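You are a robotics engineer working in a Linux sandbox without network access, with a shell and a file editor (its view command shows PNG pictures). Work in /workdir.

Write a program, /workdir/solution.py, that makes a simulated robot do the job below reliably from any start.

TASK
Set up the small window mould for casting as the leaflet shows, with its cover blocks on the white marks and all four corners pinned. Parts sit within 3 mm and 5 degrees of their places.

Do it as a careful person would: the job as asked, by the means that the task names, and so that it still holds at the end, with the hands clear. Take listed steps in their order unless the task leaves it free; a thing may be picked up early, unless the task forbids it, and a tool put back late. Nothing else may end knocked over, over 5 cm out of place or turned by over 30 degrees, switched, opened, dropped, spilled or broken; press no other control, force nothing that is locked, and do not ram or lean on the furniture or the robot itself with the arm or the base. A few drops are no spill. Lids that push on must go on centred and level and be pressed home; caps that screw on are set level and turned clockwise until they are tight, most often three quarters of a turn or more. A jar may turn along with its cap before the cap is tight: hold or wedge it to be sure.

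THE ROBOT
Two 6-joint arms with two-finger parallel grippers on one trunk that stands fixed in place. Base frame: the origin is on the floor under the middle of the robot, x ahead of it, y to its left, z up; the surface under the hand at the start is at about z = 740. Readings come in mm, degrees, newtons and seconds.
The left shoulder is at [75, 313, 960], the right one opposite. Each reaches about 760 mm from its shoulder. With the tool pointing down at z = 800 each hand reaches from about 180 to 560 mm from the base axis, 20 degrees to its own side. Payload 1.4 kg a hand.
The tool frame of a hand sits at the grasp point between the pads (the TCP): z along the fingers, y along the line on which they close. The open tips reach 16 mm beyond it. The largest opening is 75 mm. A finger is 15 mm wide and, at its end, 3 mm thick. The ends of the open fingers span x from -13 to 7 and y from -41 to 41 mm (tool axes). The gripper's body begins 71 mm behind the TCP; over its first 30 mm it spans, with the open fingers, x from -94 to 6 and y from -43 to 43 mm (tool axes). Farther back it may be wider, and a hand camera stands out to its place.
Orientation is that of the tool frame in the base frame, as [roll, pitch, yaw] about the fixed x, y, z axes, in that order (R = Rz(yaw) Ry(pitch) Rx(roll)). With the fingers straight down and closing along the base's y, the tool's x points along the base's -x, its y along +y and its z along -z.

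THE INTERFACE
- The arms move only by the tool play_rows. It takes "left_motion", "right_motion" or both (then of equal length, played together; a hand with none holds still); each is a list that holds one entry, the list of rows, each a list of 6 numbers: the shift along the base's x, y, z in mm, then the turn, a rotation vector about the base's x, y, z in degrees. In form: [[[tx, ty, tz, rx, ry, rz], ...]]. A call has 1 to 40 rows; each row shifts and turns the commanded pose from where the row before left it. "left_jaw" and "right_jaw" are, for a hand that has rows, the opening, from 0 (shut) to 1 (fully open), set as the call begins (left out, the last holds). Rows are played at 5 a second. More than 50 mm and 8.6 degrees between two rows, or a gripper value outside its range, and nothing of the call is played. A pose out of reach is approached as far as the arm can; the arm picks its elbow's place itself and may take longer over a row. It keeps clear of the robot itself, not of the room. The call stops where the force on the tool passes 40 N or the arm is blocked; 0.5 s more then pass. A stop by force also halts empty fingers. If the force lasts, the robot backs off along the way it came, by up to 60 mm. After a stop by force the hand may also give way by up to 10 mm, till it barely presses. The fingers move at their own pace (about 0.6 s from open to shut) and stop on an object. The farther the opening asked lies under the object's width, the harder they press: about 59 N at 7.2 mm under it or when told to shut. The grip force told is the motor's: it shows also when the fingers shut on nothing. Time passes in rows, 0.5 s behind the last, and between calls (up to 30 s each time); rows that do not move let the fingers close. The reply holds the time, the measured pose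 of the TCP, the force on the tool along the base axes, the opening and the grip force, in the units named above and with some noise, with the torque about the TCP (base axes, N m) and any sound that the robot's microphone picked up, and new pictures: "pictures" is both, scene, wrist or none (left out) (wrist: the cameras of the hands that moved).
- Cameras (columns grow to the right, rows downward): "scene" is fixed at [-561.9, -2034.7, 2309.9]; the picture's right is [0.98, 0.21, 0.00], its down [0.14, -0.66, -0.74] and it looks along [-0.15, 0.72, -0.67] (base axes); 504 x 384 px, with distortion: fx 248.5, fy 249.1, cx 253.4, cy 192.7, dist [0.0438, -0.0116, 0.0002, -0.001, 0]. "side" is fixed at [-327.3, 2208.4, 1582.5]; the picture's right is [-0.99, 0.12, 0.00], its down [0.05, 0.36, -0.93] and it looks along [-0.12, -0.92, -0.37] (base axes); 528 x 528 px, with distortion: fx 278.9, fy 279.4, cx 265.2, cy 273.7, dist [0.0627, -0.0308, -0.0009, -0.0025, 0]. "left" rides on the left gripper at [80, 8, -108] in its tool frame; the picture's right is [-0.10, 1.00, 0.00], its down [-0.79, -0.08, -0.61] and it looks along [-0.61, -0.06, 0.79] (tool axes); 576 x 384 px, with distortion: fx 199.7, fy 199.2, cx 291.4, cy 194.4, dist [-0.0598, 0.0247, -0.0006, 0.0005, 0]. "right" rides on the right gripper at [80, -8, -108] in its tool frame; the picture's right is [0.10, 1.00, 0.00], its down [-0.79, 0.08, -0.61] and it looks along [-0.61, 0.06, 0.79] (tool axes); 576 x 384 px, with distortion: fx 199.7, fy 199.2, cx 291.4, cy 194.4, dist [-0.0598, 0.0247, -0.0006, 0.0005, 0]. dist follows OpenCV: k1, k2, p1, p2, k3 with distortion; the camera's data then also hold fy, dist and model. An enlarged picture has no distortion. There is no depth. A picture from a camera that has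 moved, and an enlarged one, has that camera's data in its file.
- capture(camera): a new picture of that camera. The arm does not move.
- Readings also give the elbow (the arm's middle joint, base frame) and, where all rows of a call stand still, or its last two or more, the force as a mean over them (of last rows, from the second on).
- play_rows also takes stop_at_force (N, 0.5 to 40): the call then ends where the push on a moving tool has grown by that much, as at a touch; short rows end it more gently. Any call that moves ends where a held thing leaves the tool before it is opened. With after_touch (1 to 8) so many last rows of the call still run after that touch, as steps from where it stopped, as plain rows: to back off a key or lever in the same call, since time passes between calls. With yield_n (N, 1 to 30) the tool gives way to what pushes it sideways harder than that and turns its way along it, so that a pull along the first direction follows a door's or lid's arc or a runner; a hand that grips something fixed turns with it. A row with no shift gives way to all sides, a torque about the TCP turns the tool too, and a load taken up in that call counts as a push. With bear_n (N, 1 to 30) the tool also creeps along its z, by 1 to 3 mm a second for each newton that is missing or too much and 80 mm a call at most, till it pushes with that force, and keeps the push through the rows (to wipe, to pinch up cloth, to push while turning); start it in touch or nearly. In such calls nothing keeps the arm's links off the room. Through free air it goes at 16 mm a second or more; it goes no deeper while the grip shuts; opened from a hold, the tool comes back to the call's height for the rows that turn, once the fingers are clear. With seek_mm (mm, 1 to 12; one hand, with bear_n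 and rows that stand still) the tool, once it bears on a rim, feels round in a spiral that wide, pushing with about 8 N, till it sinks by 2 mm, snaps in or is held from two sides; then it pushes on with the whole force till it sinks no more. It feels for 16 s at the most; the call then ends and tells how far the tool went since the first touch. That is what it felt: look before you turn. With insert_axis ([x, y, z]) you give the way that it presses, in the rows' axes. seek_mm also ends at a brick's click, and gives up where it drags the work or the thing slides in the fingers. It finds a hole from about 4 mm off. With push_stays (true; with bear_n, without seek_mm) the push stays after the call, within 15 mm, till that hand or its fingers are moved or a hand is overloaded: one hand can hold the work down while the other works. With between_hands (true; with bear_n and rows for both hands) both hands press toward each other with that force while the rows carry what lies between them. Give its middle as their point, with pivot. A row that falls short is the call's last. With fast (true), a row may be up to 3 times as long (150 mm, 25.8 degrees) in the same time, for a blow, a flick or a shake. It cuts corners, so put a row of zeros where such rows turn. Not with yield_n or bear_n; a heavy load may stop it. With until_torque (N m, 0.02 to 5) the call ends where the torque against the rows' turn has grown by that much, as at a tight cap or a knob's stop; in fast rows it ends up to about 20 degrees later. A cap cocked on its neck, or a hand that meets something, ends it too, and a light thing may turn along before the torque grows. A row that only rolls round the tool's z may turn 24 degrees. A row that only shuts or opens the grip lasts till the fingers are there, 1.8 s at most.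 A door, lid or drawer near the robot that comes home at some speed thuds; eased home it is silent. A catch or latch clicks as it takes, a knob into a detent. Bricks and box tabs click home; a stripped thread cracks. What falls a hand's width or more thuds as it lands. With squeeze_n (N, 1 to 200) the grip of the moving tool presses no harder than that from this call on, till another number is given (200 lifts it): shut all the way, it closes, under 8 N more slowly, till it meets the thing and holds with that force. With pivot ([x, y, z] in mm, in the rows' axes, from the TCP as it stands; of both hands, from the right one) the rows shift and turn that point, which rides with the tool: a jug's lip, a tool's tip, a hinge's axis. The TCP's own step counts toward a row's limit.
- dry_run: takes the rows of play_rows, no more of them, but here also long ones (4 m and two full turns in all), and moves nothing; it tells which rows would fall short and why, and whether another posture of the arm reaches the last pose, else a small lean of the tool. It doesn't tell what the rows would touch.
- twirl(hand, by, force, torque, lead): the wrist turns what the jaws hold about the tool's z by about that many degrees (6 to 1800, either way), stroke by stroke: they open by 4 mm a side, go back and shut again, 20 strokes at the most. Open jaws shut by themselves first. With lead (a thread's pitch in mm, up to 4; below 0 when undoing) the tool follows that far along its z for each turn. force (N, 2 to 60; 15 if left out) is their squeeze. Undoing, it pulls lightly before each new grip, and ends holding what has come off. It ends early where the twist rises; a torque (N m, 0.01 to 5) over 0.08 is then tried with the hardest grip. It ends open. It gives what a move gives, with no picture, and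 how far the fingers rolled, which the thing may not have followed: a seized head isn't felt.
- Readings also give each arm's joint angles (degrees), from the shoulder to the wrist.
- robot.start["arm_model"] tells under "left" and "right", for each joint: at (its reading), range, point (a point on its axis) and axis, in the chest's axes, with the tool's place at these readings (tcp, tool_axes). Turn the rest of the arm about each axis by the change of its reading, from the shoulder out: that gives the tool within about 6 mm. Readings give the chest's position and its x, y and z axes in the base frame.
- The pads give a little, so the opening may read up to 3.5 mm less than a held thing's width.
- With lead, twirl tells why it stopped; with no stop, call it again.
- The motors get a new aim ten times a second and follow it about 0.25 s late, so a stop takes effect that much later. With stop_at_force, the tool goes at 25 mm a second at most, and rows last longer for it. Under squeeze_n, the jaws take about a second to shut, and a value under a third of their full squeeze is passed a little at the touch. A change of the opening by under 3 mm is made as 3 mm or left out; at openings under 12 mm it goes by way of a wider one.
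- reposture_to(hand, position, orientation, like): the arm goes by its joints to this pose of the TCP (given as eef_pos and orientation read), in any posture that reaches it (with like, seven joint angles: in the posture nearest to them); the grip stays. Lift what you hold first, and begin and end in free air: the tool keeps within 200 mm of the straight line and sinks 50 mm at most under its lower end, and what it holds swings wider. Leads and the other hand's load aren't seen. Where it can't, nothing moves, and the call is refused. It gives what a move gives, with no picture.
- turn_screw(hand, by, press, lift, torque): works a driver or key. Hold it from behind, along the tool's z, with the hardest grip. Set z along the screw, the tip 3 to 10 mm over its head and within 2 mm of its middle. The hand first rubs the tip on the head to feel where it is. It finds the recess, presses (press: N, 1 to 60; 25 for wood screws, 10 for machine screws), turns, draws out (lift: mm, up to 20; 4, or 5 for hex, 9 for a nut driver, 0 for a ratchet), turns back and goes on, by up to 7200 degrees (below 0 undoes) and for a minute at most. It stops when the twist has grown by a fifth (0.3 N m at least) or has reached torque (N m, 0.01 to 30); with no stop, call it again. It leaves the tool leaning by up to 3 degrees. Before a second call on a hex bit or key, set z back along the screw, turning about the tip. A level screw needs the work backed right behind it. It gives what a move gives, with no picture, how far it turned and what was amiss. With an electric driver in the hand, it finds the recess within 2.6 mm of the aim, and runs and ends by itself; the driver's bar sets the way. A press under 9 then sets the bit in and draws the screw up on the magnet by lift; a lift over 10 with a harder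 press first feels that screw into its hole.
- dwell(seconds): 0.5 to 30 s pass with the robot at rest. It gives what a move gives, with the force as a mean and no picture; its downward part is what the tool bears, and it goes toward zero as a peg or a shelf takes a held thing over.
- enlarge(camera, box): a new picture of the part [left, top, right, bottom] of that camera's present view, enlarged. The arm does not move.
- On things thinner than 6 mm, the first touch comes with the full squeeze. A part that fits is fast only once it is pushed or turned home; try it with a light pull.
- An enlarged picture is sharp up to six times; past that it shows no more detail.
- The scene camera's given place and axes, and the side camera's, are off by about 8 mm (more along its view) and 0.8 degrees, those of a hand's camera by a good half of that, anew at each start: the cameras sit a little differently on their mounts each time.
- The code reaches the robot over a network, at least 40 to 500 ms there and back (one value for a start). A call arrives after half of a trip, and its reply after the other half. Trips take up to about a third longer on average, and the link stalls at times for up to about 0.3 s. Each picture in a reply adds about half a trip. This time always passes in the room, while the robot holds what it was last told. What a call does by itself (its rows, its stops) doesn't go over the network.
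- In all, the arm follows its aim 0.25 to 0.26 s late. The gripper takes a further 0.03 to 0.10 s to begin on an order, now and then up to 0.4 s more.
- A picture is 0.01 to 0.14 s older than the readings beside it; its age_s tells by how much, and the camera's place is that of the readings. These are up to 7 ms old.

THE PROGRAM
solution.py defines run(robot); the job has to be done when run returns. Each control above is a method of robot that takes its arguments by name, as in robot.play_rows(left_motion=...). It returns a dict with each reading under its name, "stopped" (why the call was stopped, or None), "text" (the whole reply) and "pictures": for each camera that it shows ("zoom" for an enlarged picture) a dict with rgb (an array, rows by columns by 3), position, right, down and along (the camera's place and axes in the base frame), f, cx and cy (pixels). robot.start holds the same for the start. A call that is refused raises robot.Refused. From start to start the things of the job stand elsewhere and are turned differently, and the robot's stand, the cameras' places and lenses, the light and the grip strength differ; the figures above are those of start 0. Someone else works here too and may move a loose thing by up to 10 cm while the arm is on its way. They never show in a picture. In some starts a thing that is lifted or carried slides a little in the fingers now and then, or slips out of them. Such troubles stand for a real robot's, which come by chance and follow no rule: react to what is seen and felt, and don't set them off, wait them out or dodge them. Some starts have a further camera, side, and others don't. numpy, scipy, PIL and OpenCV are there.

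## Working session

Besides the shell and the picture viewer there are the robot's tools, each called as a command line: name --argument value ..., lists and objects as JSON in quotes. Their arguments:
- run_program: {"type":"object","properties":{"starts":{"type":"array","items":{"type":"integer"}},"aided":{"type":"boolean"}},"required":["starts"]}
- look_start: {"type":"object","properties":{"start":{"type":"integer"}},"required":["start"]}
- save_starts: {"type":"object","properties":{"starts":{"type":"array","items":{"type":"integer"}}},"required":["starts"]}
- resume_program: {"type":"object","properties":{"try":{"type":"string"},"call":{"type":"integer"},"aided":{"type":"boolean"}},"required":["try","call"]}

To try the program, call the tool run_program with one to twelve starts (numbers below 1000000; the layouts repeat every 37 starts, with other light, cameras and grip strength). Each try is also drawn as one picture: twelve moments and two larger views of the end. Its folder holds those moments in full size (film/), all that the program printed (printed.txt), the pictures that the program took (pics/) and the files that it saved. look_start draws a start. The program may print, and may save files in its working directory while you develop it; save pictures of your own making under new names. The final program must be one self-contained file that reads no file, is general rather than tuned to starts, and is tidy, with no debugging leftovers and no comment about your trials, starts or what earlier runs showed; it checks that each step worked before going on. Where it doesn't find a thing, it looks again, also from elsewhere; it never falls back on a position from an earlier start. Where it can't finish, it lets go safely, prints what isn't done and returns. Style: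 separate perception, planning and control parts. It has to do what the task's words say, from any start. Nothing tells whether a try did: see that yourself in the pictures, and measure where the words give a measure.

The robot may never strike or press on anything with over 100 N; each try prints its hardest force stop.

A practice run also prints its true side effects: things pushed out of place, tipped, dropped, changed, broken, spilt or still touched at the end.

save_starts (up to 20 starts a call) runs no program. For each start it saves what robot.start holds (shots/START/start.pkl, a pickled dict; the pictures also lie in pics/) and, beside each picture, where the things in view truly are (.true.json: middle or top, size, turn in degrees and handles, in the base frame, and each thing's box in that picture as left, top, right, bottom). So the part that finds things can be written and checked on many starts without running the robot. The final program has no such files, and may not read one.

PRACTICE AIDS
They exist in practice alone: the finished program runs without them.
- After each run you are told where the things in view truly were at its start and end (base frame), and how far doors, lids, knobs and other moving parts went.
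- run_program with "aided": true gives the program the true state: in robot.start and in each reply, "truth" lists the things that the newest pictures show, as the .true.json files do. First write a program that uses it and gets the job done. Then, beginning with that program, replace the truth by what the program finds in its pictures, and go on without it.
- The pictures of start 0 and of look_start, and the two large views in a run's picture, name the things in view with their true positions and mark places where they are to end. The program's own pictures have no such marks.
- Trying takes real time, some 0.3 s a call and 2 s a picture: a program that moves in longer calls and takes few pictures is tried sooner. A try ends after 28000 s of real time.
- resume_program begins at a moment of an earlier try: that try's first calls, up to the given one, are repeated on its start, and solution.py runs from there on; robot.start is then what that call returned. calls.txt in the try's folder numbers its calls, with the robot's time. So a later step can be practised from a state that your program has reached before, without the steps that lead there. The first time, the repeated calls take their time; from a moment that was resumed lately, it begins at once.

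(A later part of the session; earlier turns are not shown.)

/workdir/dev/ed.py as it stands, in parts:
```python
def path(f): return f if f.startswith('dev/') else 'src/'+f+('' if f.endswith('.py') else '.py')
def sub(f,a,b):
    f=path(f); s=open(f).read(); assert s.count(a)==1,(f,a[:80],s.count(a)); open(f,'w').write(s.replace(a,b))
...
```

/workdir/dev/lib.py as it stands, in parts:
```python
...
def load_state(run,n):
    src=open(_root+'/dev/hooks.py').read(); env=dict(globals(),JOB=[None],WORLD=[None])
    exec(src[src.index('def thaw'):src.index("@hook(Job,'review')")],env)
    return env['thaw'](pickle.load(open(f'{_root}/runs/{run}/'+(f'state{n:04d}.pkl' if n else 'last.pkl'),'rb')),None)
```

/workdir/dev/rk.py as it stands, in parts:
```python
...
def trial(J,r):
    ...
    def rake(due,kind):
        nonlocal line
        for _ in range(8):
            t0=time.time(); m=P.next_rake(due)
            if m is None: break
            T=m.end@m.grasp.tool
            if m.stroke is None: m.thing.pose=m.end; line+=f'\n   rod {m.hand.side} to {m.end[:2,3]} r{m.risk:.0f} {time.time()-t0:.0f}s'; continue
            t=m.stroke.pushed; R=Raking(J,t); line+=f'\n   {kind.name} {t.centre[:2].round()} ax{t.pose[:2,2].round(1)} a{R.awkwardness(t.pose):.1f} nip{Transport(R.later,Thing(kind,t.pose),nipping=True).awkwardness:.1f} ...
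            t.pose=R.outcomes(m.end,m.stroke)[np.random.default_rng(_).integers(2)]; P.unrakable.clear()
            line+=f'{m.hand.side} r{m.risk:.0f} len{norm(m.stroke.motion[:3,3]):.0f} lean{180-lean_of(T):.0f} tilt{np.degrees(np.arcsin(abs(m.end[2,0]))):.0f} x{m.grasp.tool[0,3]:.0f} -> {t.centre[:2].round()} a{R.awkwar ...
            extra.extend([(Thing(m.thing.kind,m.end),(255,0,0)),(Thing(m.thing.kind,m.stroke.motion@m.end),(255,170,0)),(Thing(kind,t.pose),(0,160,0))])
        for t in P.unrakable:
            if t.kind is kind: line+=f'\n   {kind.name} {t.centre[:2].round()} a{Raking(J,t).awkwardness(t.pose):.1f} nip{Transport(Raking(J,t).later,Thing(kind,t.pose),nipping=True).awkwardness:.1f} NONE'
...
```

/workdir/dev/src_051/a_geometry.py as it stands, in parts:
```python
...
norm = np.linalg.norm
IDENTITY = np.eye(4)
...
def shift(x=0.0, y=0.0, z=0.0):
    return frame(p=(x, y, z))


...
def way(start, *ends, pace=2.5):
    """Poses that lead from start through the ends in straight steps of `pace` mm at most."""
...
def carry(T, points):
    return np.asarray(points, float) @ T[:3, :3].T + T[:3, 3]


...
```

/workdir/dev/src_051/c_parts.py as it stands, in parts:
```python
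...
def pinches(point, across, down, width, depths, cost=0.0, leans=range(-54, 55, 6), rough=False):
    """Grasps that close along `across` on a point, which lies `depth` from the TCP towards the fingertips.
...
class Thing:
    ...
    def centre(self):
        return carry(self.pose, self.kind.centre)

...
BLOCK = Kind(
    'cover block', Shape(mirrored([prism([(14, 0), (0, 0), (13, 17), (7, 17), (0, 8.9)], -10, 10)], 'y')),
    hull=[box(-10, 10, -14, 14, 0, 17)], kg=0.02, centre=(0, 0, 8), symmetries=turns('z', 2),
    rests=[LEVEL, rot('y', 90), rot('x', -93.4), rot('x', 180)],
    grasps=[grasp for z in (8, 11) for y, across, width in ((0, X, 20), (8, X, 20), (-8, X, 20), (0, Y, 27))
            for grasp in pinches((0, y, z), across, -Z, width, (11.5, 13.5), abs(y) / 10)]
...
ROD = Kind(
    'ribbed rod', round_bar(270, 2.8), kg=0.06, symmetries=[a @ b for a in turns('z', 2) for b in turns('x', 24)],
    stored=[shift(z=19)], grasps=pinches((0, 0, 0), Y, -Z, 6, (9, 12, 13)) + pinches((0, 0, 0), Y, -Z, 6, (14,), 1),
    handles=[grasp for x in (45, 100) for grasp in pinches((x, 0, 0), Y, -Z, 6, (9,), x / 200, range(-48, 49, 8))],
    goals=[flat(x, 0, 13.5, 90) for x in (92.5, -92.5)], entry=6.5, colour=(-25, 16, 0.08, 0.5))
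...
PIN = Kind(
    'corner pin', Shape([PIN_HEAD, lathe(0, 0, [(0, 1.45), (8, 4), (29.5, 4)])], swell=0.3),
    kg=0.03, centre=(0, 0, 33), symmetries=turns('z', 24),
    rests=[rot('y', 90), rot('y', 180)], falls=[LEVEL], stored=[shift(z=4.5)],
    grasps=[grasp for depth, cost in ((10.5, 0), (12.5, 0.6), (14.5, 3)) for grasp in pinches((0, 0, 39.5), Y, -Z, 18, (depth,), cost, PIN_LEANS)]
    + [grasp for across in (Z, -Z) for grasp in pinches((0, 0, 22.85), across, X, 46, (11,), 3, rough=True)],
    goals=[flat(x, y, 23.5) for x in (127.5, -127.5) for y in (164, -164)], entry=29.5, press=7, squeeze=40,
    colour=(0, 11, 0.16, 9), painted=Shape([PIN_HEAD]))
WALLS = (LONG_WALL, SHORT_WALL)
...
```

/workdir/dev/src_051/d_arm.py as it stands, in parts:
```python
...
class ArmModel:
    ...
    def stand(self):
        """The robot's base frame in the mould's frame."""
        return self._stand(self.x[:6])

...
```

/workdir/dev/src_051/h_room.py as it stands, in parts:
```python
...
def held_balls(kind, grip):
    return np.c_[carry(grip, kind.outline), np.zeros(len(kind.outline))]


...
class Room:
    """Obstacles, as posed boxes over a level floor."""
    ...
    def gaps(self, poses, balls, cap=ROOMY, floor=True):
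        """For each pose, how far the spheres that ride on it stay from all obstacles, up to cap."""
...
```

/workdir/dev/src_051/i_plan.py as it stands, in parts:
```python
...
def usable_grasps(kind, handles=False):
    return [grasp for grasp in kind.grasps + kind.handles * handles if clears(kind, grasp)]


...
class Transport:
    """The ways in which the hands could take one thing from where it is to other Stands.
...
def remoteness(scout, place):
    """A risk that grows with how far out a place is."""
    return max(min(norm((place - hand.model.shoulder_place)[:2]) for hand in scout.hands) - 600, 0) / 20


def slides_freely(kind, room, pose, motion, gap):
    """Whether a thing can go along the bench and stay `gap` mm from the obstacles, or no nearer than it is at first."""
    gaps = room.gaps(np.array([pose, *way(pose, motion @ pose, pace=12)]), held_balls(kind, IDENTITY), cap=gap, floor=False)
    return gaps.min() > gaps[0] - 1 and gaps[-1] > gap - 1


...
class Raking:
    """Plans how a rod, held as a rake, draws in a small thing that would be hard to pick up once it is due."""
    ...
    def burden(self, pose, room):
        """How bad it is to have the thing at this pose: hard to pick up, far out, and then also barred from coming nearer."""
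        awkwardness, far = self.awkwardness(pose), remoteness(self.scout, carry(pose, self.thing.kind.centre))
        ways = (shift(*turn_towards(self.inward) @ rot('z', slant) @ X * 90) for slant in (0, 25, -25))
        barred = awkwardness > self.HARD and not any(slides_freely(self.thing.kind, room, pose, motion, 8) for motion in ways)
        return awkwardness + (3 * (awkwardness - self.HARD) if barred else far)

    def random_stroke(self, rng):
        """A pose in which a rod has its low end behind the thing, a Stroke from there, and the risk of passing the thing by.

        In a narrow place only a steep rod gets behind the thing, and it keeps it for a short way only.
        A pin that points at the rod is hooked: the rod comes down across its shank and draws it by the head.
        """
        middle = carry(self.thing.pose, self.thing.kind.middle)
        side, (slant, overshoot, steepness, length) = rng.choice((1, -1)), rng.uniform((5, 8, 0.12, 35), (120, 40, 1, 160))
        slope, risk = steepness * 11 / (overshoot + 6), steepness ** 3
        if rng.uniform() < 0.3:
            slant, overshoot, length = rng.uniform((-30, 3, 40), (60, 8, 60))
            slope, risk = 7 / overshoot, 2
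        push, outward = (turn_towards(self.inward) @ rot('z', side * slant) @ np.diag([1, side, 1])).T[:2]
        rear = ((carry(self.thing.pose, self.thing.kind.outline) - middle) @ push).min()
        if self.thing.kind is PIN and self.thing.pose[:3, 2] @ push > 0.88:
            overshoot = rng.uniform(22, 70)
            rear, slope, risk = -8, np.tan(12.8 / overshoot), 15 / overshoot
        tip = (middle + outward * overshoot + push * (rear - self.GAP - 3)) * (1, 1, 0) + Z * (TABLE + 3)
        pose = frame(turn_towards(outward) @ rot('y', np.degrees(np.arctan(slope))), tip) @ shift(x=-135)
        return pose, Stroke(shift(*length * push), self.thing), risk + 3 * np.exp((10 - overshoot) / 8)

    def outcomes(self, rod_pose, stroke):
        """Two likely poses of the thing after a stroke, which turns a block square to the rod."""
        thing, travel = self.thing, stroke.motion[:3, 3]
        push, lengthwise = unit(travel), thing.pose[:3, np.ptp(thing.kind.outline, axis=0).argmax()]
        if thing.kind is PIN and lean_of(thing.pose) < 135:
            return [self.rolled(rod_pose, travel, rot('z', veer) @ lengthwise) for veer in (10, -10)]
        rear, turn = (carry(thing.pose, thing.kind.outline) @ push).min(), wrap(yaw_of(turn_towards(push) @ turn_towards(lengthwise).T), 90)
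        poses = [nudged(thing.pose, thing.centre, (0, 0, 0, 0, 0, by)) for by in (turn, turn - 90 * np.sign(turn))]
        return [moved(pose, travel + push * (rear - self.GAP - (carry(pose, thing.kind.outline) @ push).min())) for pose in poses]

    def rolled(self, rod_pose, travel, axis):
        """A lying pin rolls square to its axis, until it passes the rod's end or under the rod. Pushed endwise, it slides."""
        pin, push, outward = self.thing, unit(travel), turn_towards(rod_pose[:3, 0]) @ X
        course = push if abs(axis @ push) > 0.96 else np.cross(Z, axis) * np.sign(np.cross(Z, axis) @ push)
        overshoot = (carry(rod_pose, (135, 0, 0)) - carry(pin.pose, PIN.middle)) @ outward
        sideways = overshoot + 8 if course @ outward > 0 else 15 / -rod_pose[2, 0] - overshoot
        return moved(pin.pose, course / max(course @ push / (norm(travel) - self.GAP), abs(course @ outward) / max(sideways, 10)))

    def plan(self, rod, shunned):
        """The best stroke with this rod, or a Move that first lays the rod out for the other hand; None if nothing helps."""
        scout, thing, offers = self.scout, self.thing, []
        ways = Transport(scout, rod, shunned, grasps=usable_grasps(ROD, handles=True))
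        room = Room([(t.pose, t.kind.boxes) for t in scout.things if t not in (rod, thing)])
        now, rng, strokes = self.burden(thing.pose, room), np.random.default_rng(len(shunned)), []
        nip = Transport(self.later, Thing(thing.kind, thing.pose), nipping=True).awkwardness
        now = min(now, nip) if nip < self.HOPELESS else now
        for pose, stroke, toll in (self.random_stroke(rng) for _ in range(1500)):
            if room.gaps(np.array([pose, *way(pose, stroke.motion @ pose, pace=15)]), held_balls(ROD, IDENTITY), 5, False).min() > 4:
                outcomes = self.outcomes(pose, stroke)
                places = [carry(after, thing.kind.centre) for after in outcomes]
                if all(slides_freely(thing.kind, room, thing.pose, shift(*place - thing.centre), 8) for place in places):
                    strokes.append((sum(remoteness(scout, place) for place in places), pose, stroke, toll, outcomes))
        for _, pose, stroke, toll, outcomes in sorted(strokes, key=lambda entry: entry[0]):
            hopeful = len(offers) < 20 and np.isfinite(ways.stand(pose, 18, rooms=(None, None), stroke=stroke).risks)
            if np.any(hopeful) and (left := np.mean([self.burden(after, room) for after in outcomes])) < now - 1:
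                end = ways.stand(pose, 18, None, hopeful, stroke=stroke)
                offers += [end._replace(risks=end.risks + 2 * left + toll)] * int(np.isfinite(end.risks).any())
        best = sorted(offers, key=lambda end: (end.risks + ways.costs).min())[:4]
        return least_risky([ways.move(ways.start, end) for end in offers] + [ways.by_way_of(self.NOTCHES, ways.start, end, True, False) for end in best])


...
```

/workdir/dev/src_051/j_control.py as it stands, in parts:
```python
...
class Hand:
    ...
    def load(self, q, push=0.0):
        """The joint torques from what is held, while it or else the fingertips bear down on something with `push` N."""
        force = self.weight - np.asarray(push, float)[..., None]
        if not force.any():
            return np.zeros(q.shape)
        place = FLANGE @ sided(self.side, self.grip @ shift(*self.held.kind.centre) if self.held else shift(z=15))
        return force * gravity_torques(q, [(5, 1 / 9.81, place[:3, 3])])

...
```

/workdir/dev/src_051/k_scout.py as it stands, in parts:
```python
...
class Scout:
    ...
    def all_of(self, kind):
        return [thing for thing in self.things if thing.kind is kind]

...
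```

```bash
cd /workdir && export OMP_NUM_THREADS=1 && cat > dev/ee.py <<'EOF'
from ed import *
sub('c_parts','''    + [grasp for across in (Z, -Z) for grasp in pinches((0, 0, 22.85), across, X, 46, (11,), 3, rough=True)],
''','''    + [grasp for across in (Z, -Z) for grasp in pinches((0, 0, 22.85), across, X, 46, (11,), 3, rough=True)]
    + pinches((0, 0, 14), Y, Z, 8, (10.5, 12.5), 2.5, range(-120, 121, 10), rough=True),
''')
sub('i_plan','''            overshoot = rng.uniform(22, 70)
            rear, slope, risk = -8, np.tan(12.8 / overshoot), 15 / overshoot''','''            overshoot = rng.uniform(16, 55)
            rear, slope, risk = -8, np.tan(8.5 / overshoot), 25 / overshoot''')
sub('i_plan','the rod comes down across its shank and draws it by the head','the rod bears on its shank and draws it by the head')
sub('i_plan','(3 * (awkwardness - self.HARD) if barred else far)','(5 * (awkwardness - self.HARD) if barred else far)')
sub('i_plan','for veer in (10, -10)]','for veer in (0, 12, -12)]')
sub('i_plan','"""Two likely poses of','"""Likely poses of')
sub('i_plan','''course = push if abs(axis @ push) > 0.96 else np.cross(Z, axis) * np.sign(np.cross(Z, axis) @ push)''','''course = axis if abs(axis @ push) > 0.955 else np.cross(Z, axis)
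        course = course * np.sign(course @ push)''')
sub('i_plan','strokes.append((sum(remoteness(scout, place) for place in places), pose','strokes.append((remoteness(scout, np.mean(places, axis=0)) + rng.uniform(0, 5), pose')
sub('i_plan','hopeful = len(offers) < 20 and','hopeful = len(offers) < 25 and')
sub('dev/rk.py','[np.random.default_rng(_).integers(2)]','[0]')
EOF
python dev/ee.py; grep -n "^BENCH\|^OFF_MOULD" -A3 src/g_chart.py | head -20; python - <<'EOF'
import pickle,numpy as np
np.set_printoptions(precision=0,suppress=True,linewidth=200)
D=pickle.load(open('runs/051_start41/data.pkl','rb'))
for c in D['calls']:
    if 617<=c['n']<=621: print(c['n'],c['side'],c['by'][-5:-1],c['tool'][:3,3])
for r in D['routes']:
    if 617<=r['n']<=620: print(r['n'],r['held'],r['tools'][::8,:3,3])
import glob
for f in sorted(glob.glob('runs/05*_start*/data.pkl'))[:0]: pass
EOF
K=P timeout 280 python dev/rk.py 051_start69 051_start52 | cut -c1-200
```

```text
5:BENCH = np.array([(x, y, TABLE) for x in range(-200, 461, 30) for y in range(-630, 631, 30)
6-                  if x <= 400 or 240 <= y <= 510 or -270 <= y <= -210], float)
7:OFF_MOULD = (np.abs(BENCH[:, 0]) > 160) | (np.abs(BENCH[:, 1]) > 195)
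8-MOULD_FEATURES = np.array([(x, y, 0.0) for x in (-110, 0, 110) for y in (-130, 0, 130)])
9-
10-
617 left ['pick', 'take_hold', 'glide', '_play'] [-31. 253.  49.]
618 left ['take_hold', 'close_on', 'set_jaw', '_stand_still'] [-31. 253.  49.]
619 left ['carry_out', 'pick', 'glide', '_play'] [-32. 253.  62.]
620 left ['arrive', 'go', 'travel', '_play'] [-170.  -20.   71.]
621 left ['free_hands', 'back_off', 'glide', '_play'] [-145.  -20.   73.]
619 short wall [[ -32.  254.   63.]
 [ -24.  231.  101.]
 [ -32.  200.  124.]
 [ -65.  157.  130.]
 [-103.  124.  133.]
 [-140.  103.  133.]
 [-146.   64.  124.]
 [-159.   23.  114.]
 [-171.   -6.  101.]
 [-175.  -17.   77.]]
051_start69 c=[23, -2]
   corner pin [280. 235.] a8.8 nip8.8 NONE
   corner pin [338. 195.] a9.0 nip9.5 NONE
051_start52 c=[-14, 5]
   corner pin [318. 152.] ax[-1.   0.1] a9.0 nip10.8 left r35 len57 lean36 tilt12 x-10 -> [313. 106.] a9.0 13s
   corner pin [331. 298.] ax[-1.   0.1] a9.0 nipinf left r34 len106 lean50 tilt27 x-10 -> [326. 203.] a9.0 39s
   rod right to [  0. -22.] r30 85s
   corner pin [326. 203.] ax[-1.   0.1] a9.0 nip12.3 left r26 len40 lean65 tilt10 x97 -> [297. 205.] a4.8 75s
   corner pin [313. 106.] a9.0 nip12.4 NONE
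```

View /workdir/runs/051_start41/film.png

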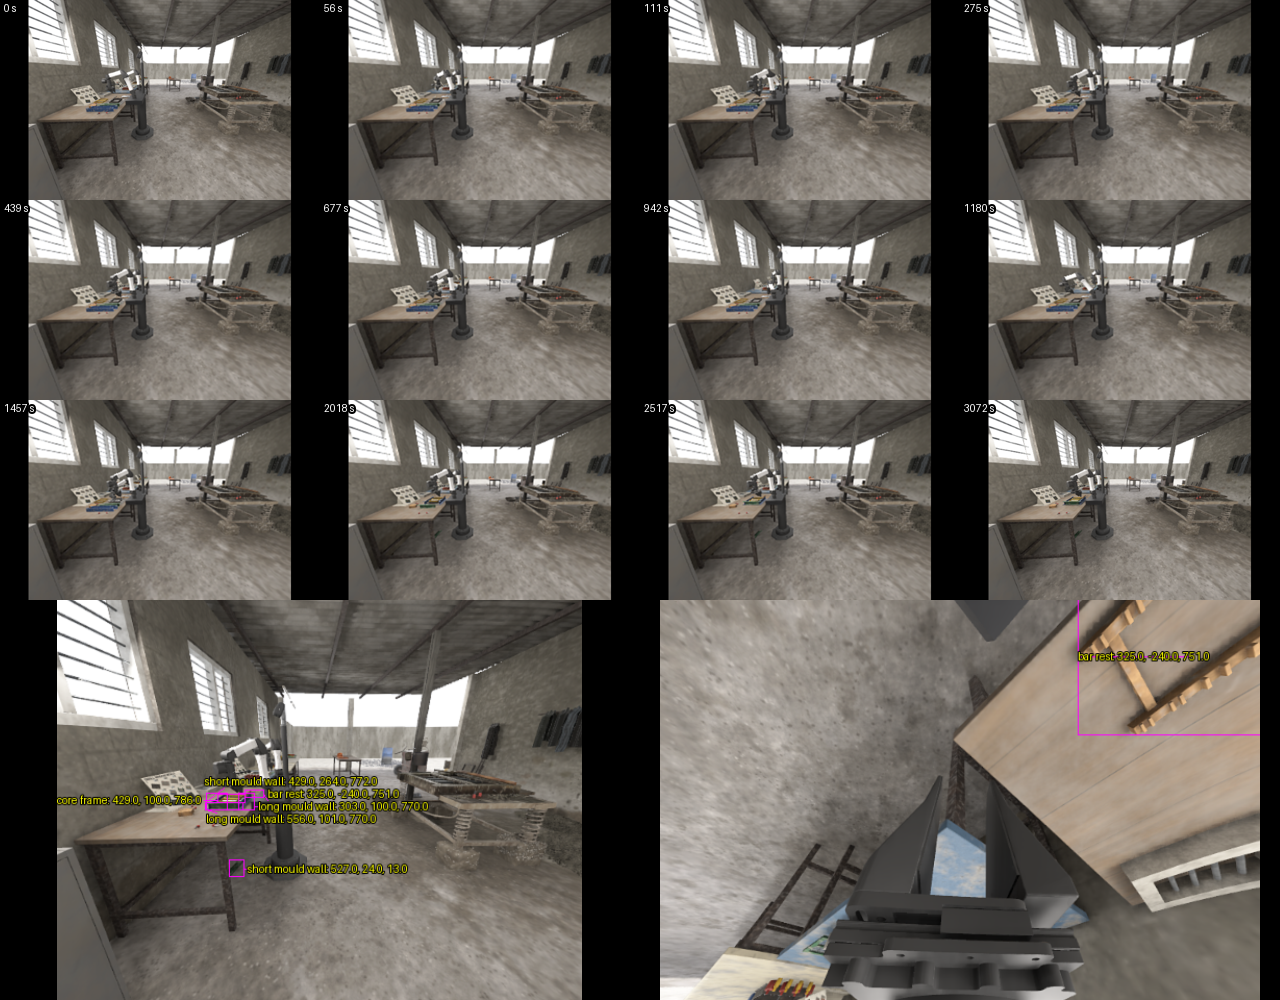

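```bash
cd /workdir && export OMP_NUM_THREADS=1 && grep -h "^MOVE" runs/04[6-9]_*/log.txt runs/05*/log.txt | grep -E "wall|frame" | grep stage | sed -E 's/MOVE [0-9]+ //; s/grip.*//' | awk '{print}' | sed -E 's/ +/ /g' | cut -c1-80 | head -50; grep -l "stage" runs/05*/log.txt | wc -l; grep -H "^MOVE" runs/04[6-9]_*/log.txt runs/05*/log.txt | grep -E "wall|frame" | grep stage | grep -E "> \[ *-1[4-9][0-9]" | cut -d/ -f2 | tr '\n' ' '
```

```text
short wall left risk8.0 [-12. 215.] lean0 -> [-182. 24.] lean0 stage 
long wall left risk8.4 [ 65. 344.] lean24 -> [-186. 210.] lean24 stage 
short wall left risk8.0 [-37. 226.] lean0 -> [-182. -33.] lean0 stage 
short wall left risk8.0 [-30. 229.] lean0 -> [-177. 31.] lean0 stage 
long wall left risk9.1 [ 3. 354.] lean12 -> [ 198. -102.] lean12 stage 
short wall left risk8.0 [-10. 290.] lean0 -> [187. 50.] lean0 stage 
long wall left risk8.6 [ -5. 349.] lean0 -> [-36. 418.] lean0 stage 
short wall left risk8.5 [-30. 236.] lean1 -> [ 71. 390.] lean0 stage 
long wall left risk8.8 [-15. 369.] lean36 -> [182. 2.] lean36 stage 
core frame right risk9.8 [-1. -0.] lean6 -> [ 136. -275.] lean6 stage 
long wall left risk9.2 [ 43. 451.] lean0 -> [ 21. 451.] lean0 stage 
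short wall left risk8.6 [-47. 230.] lean0 -> [135. 363.] lean0 stage 
short wall left risk8.0 [-21. 285.] lean0 -> [-181. 103.] lean0 stage 
core frame left risk9.8 [-1. -0.] lean0 -> [-122. 368.] lean0 stage 
long wall left risk8.4 [ 11. 342.] lean24 -> [171. -36.] lean24 stage 
long wall left risk9.3 [ 74. 476.] lean6 -> [-178. 454.] lean6 stage 
long wall left risk9.4 [-15. 422.] lean0 -> [ 14. 500.] lean0 stage 
long wall left risk8.5 [ 15. 351.] lean36 -> [ 97. -215.] lean36 stage 
short wall left risk8.8 [-50. 293.] lean18 -> [ -68. -202.] lean18 stage 
short wall left risk8.0 [-35. 274.] lean6 -> [187. 25.] lean6 stage 
short wall left risk8.0 [-36. 221.] lean12 -> [188. -14.] lean12 stage 
long wall left risk9.1 [ 80. 451.] lean42 -> [199. -96.] lean42 stage 
long wall left risk8.8 [107. 420.] lean0 -> [ 8. 497.] lean0 stage 
long wall left risk9.4 [ 14. 351.] lean18 -> [203. -42.] lean18 stage 
short wall left risk8.0 [-14. 277.] lean0 -> [179. 42.] lean0 stage 
long wall left risk10.1 [ 79. 451.] lean36 -> [ 173. -106.] lean36 stage 
long wall left risk8.9 [-14. 523.] lean0 -> [ 18. 498.] lean0 stage 
short wall left risk8.0 [-34. 242.] lean1 -> [-186. 21.] lean0 stage 
long wall left risk10.1 [109. 419.] lean6 -> [128. 451.] lean6 stage 
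short wall left risk8.7 [-16. 211.] lean12 -> [169. -19.] lean12 stage 
core frame right risk10.4 [ 61. -36.] lean17 -> [ 172. -306.] lean18 stage 
long wall left risk8.2 [ 8. 356.] lean0 -> [-180. 163.] lean0 stage 
long wall left risk8.9 [ 9. 356.] lean42 -> [ -32. -223.] lean42 stage 
short wall left risk8.1 [-36. 297.] lean0 -> [-183. 89.] lean0 stage 
long wall left risk12.1 [ 14. 410.] lean6 -> [231. 479.] lean6 stage 
long wall left risk13.3 [ 3. 364.] lean0 -> [-79. 458.] lean0 stage 
core frame right risk10.4 [295. -34.] lean42 -> [ 116. -273.] lean42 stage 
long wall left risk9.9 [ 4. 378.] lean6 -> [ 7. 443.] lean6 stage 
long wall left risk10.6 [-11. 344.] lean6 -> [214. 503.] lean6 stage 
long wall left risk11.8 [ 33. 344.] lean36 -> [ 61. -370.] lean36 stage 
core frame right risk10.2 [-0. -1.] lean18 -> [ 231. -217.] lean18 stage 
long wall left risk10.7 [ 9. 409.] lean42 -> [ 191. -190.] lean42 stage 
short wall left risk8.0 [-10. 283.] lean1 -> [168. 28.] lean0 stage 
short wall left risk8.0 [-41. 319.] lean0 -> [-181. -73.] lean0 stage 
short wall left risk8.2 [-31. 248.] lean0 -> [-179. 108.] lean0 stage 
long wall left risk8.9 [ 15. 412.] lean0 -> [ 64. 515.] lean0 stage 
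short wall left risk8.7 [ -5. 222.] lean0 -> [-86. 464.] lean0 stage 
long wall left risk12.8 [ 51. 383.] lean42 -> [214. -55.] lean42 stage 
long wall left risk10.9 [ 15. 410.] lean12 -> [183. 19.] lean12 stage 
long wall left risk9.3 [ 6. 344.] lean0 -> [-156. 480.] lean0 stage 
24
046_start1 046_start15 046_start15 046_start19 046_start32 048_start25 049_start103 049_start108 049_start108 050_start114 050_start115 050_start120 050_start143 051_start115 051_start38 051_start40 051_start41 051_start52 051_start52 051_start66 051_start69 051_start71 
```

```bash
cd /workdir && export OMP_NUM_THREADS=1 && cat > dev/t16.py <<'EOF'
import sys; sys.path.insert(0,'dev')
from lib import *
r,x,y=sys.argv[1],*map(float,sys.argv[2:4])
J=load_state(r,int(sorted(glob.glob(f'runs/{r}/state*'))[0][-8:-4]))
for t,g in zip(J.all_of(BLOCK),BLOCK.goals): t.pose=g; t.goal=g
thing=min(J.all_of(PIN),key=lambda t:norm(t.centre[:2]-(x,y))); R=Raking(J,thing); rod=J.all_of(ROD)[0]
ways = Transport(J, rod, [], grasps=usable_grasps(ROD, handles=True)); print('start',ways.start.risks.min(1))
room = Room([(t.pose, t.kind.boxes) for t in J.things if t not in (rod, thing)]); rng=np.random.default_rng(0); print('now',R.burden(thing.pose,room))
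C=collections.Counter(); out=[]
for pose, stroke, toll in (R.random_stroke(rng) for _ in range(1500)):
    if room.gaps(np.array([pose, *way(pose, stroke.motion @ pose, pace=15)]), held_balls(ROD, IDENTITY), 5, False).min() > 4:
        C['rod free']+=1
        if np.isfinite(ways.stand(pose, 18, rooms=(None, None), stroke=stroke).risks).any():
            C['hopeful']+=1
            o=R.outcomes(pose,stroke); places=[carry(a,PIN.centre) for a in o]; ok=[slides_freely(PIN, room, thing.pose, shift(*p - thing.centre), 8) for p in places]
            C['free%d'%sum(ok)]+=1
            if len(out)<22 and sum(ok)>=int(os.environ.get('N',0)) and np.isfinite(ways.stand(pose,18,stroke=stroke).risks).any(): out.append(1); print(stroke.motion[:2,3].round(),[p[:2].round() for p in places],np.array(ok)*1,np.array([R.burden(a,room) for a in o]).round())
print(C)
EOF
timeout 280 python dev/t16.py 051_start69 337 197 | sed 's/array//g'
```

```text
start [ inf 0.03]
now 13.64639688713226
[-17. 151.] [([348., 327.]), ([319., 335.]), ([324., 200.])] [1 1 1] [14. 12. 25.]
[  7. 125.] [([347., 309.]), ([322., 311.]), ([371., 308.])] [1 1 1] [14. 28. 15.]
[-54. -17.] [([302., 198.]), ([292., 189.]), ([315., 202.])] [0 0 1] [24. 24. 24.]
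[-45.  -1.] [([304., 198.]), ([305., 191.]), ([304., 205.])] [0 0 0] [24. 24. 24.]
[-40.  28.] [([310., 198.]), ([317., 193.]), ([300., 207.])] [0 1 0] [24. 25. 24.]
[-22.  52.] [([307., 198.]), ([332., 242.]), ([304., 205.])] [0 1 0] [24. 28. 24.]
[-40.  38.] [([317., 197.]), ([321., 193.]), ([310., 204.])] [1 1 0] [24. 25. 24.]
[-59.   8.] [([290., 199.]), ([290., 189.]), ([291., 209.])] [0 0 0] [24. 24. 24.]
[-50.  12.] [([298., 198.]), ([299., 190.]), ([300., 207.])] [0 0 0] [24. 24. 24.]
[-39.  11.] [([308., 198.]), ([306., 191.]), ([309., 204.])] [0 0 0] [24. 24. 24.]
[12. 34.] [([340., 221.]), ([368., 200.]), ([345., 220.])] [1 1 1] [28. 15. 28.]
[-45. -23.] [([293., 199.]), ([296., 190.]), ([305., 205.])] [0 0 0] [24. 24. 24.]
[-50.  13.] [([297., 199.]), ([300., 190.]), ([299., 207.])] [0 0 0] [24. 24. 24.]
[-37.  27.] [([297., 199.]), ([290., 189.]), ([302., 206.])] [0 0 0] [24. 24. 24.]
[  3. 110.] [([345., 295.]), ([325., 293.]), ([367., 294.])] [1 1 1] [14. 28. 15.]
[-43. -21.] [([312., 197.]), ([300., 190.]), ([319., 201.])] [0 0 1] [24. 24. 25.]
[-50. -33.] [([316., 197.]), ([307., 191.]), ([321., 200.])] [1 0 1] [24. 24. 25.]
[23. 84.] [([344., 273.]), ([369., 200.]), ([359., 269.])] [1 1 1] [14. 15. 14.]
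[-51.  13.] [([296., 199.]), ([294., 189.]), ([298., 207.])] [0 0 0] [24. 24. 24.]
[-26.  50.] [([322., 197.]), ([323., 194.]), ([320., 201.])] [1 1 1] [25. 26. 25.]
[-49.   3.] [([300., 198.]), ([300., 190.]), ([301., 206.])] [0 0 0] [24. 24. 24.]
[-27.  42.] [([321., 197.]), ([323., 193.]), ([318., 201.])] [1 1 1] [25. 26. 24.]
Counter({'rod free': 658, 'hopeful': 632, 'free0': 292, 'free3': 141, 'free1': 111, 'free2': 88})
```

```bash
cd /workdir && ls && ls dev src && wc -l src/*.py
```

```text
dev
old
pics
runs
shots
solution.py
src
start0
dev:
a1.py
a2.py
a3.py
a4.py
a5.py
a6.py
a7.py
a8.py
a9.py
b1.py
b2.py
b3.py
b4.py
b5.py
b6.py
basefit.pkl
be.py
c1.py
c2.py
c3.py
c4.py
c5.py
c6.py
c7.py
c8.py
cc.py
cov.py
e1.py
e10.py
e11.py
e12.py
e13.py
e2.py
e3.py
e4.py
e5.py
e6.py
e7.py
e8.py
e9.py
ed.py
ee.py
ex_base.py
far.pkl
fb.py
found0.pkl
found10.pkl
found11.pkl
found12.pkl
found2.pkl
found3.pkl
found4.pkl
found5.pkl
found6.pkl
found7.pkl
found8.pkl
found9.pkl
foundbak
g1.py
g10.py
g2.py
g3.py
g4.py
g5.py
g6.py
g7.py
g8.py
g9.py
hooks.py
kin0.py
lay.py
layouts.pkl
layouts.py
lib.py
m0.pkl
mk.py
mk0.py
mont.py
p1.py
p2.py
p3.py
p4.py
pk.py
q1.py
q2.py
q3.py
q4.py
q5.py
q6.py
q7.py
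r1.py
r2.py
r3.py
res.sh
rk.py
s.py
sight.pkl
sr.py
src_032
src_033
src_034
src_035
src_037
src_044
src_045
src_046
src_048
src_050
src_051
survey_base.pkl
t1.py
t10.py
t11.py
t12.py
t13.py
t14.py
t15.py
t16.py
t2.py
t3.py
t4.py
t5.py
t6.py
t7.py
t8.py
t9.py
things_049_start100.pkl
things_049_start79.pkl
top.py
tt.py
util.py
v1.py
v2.py
v3.py
v4.py
views0.pkl
x1.py
x2.py
xres.py

src:
a_geometry.py
b_shape.py
c_parts.py
d_arm.py
e_edges.py
f_shots.py
g_chart.py
h_room.py
i_plan.py
j_control.py
k_scout.py
l_job.py
   108 src/a_geometry.py
   115 src/b_shape.py
   171 src/c_parts.py
   221 src/d_arm.py
   193 src/e_edges.py
   289 src/f_shots.py
   285 src/g_chart.py
   163 src/h_room.py
   489 src/i_plan.py
   180 src/j_control.py
   295 src/k_scout.py
   460 src/l_job.py
  2969 total
```

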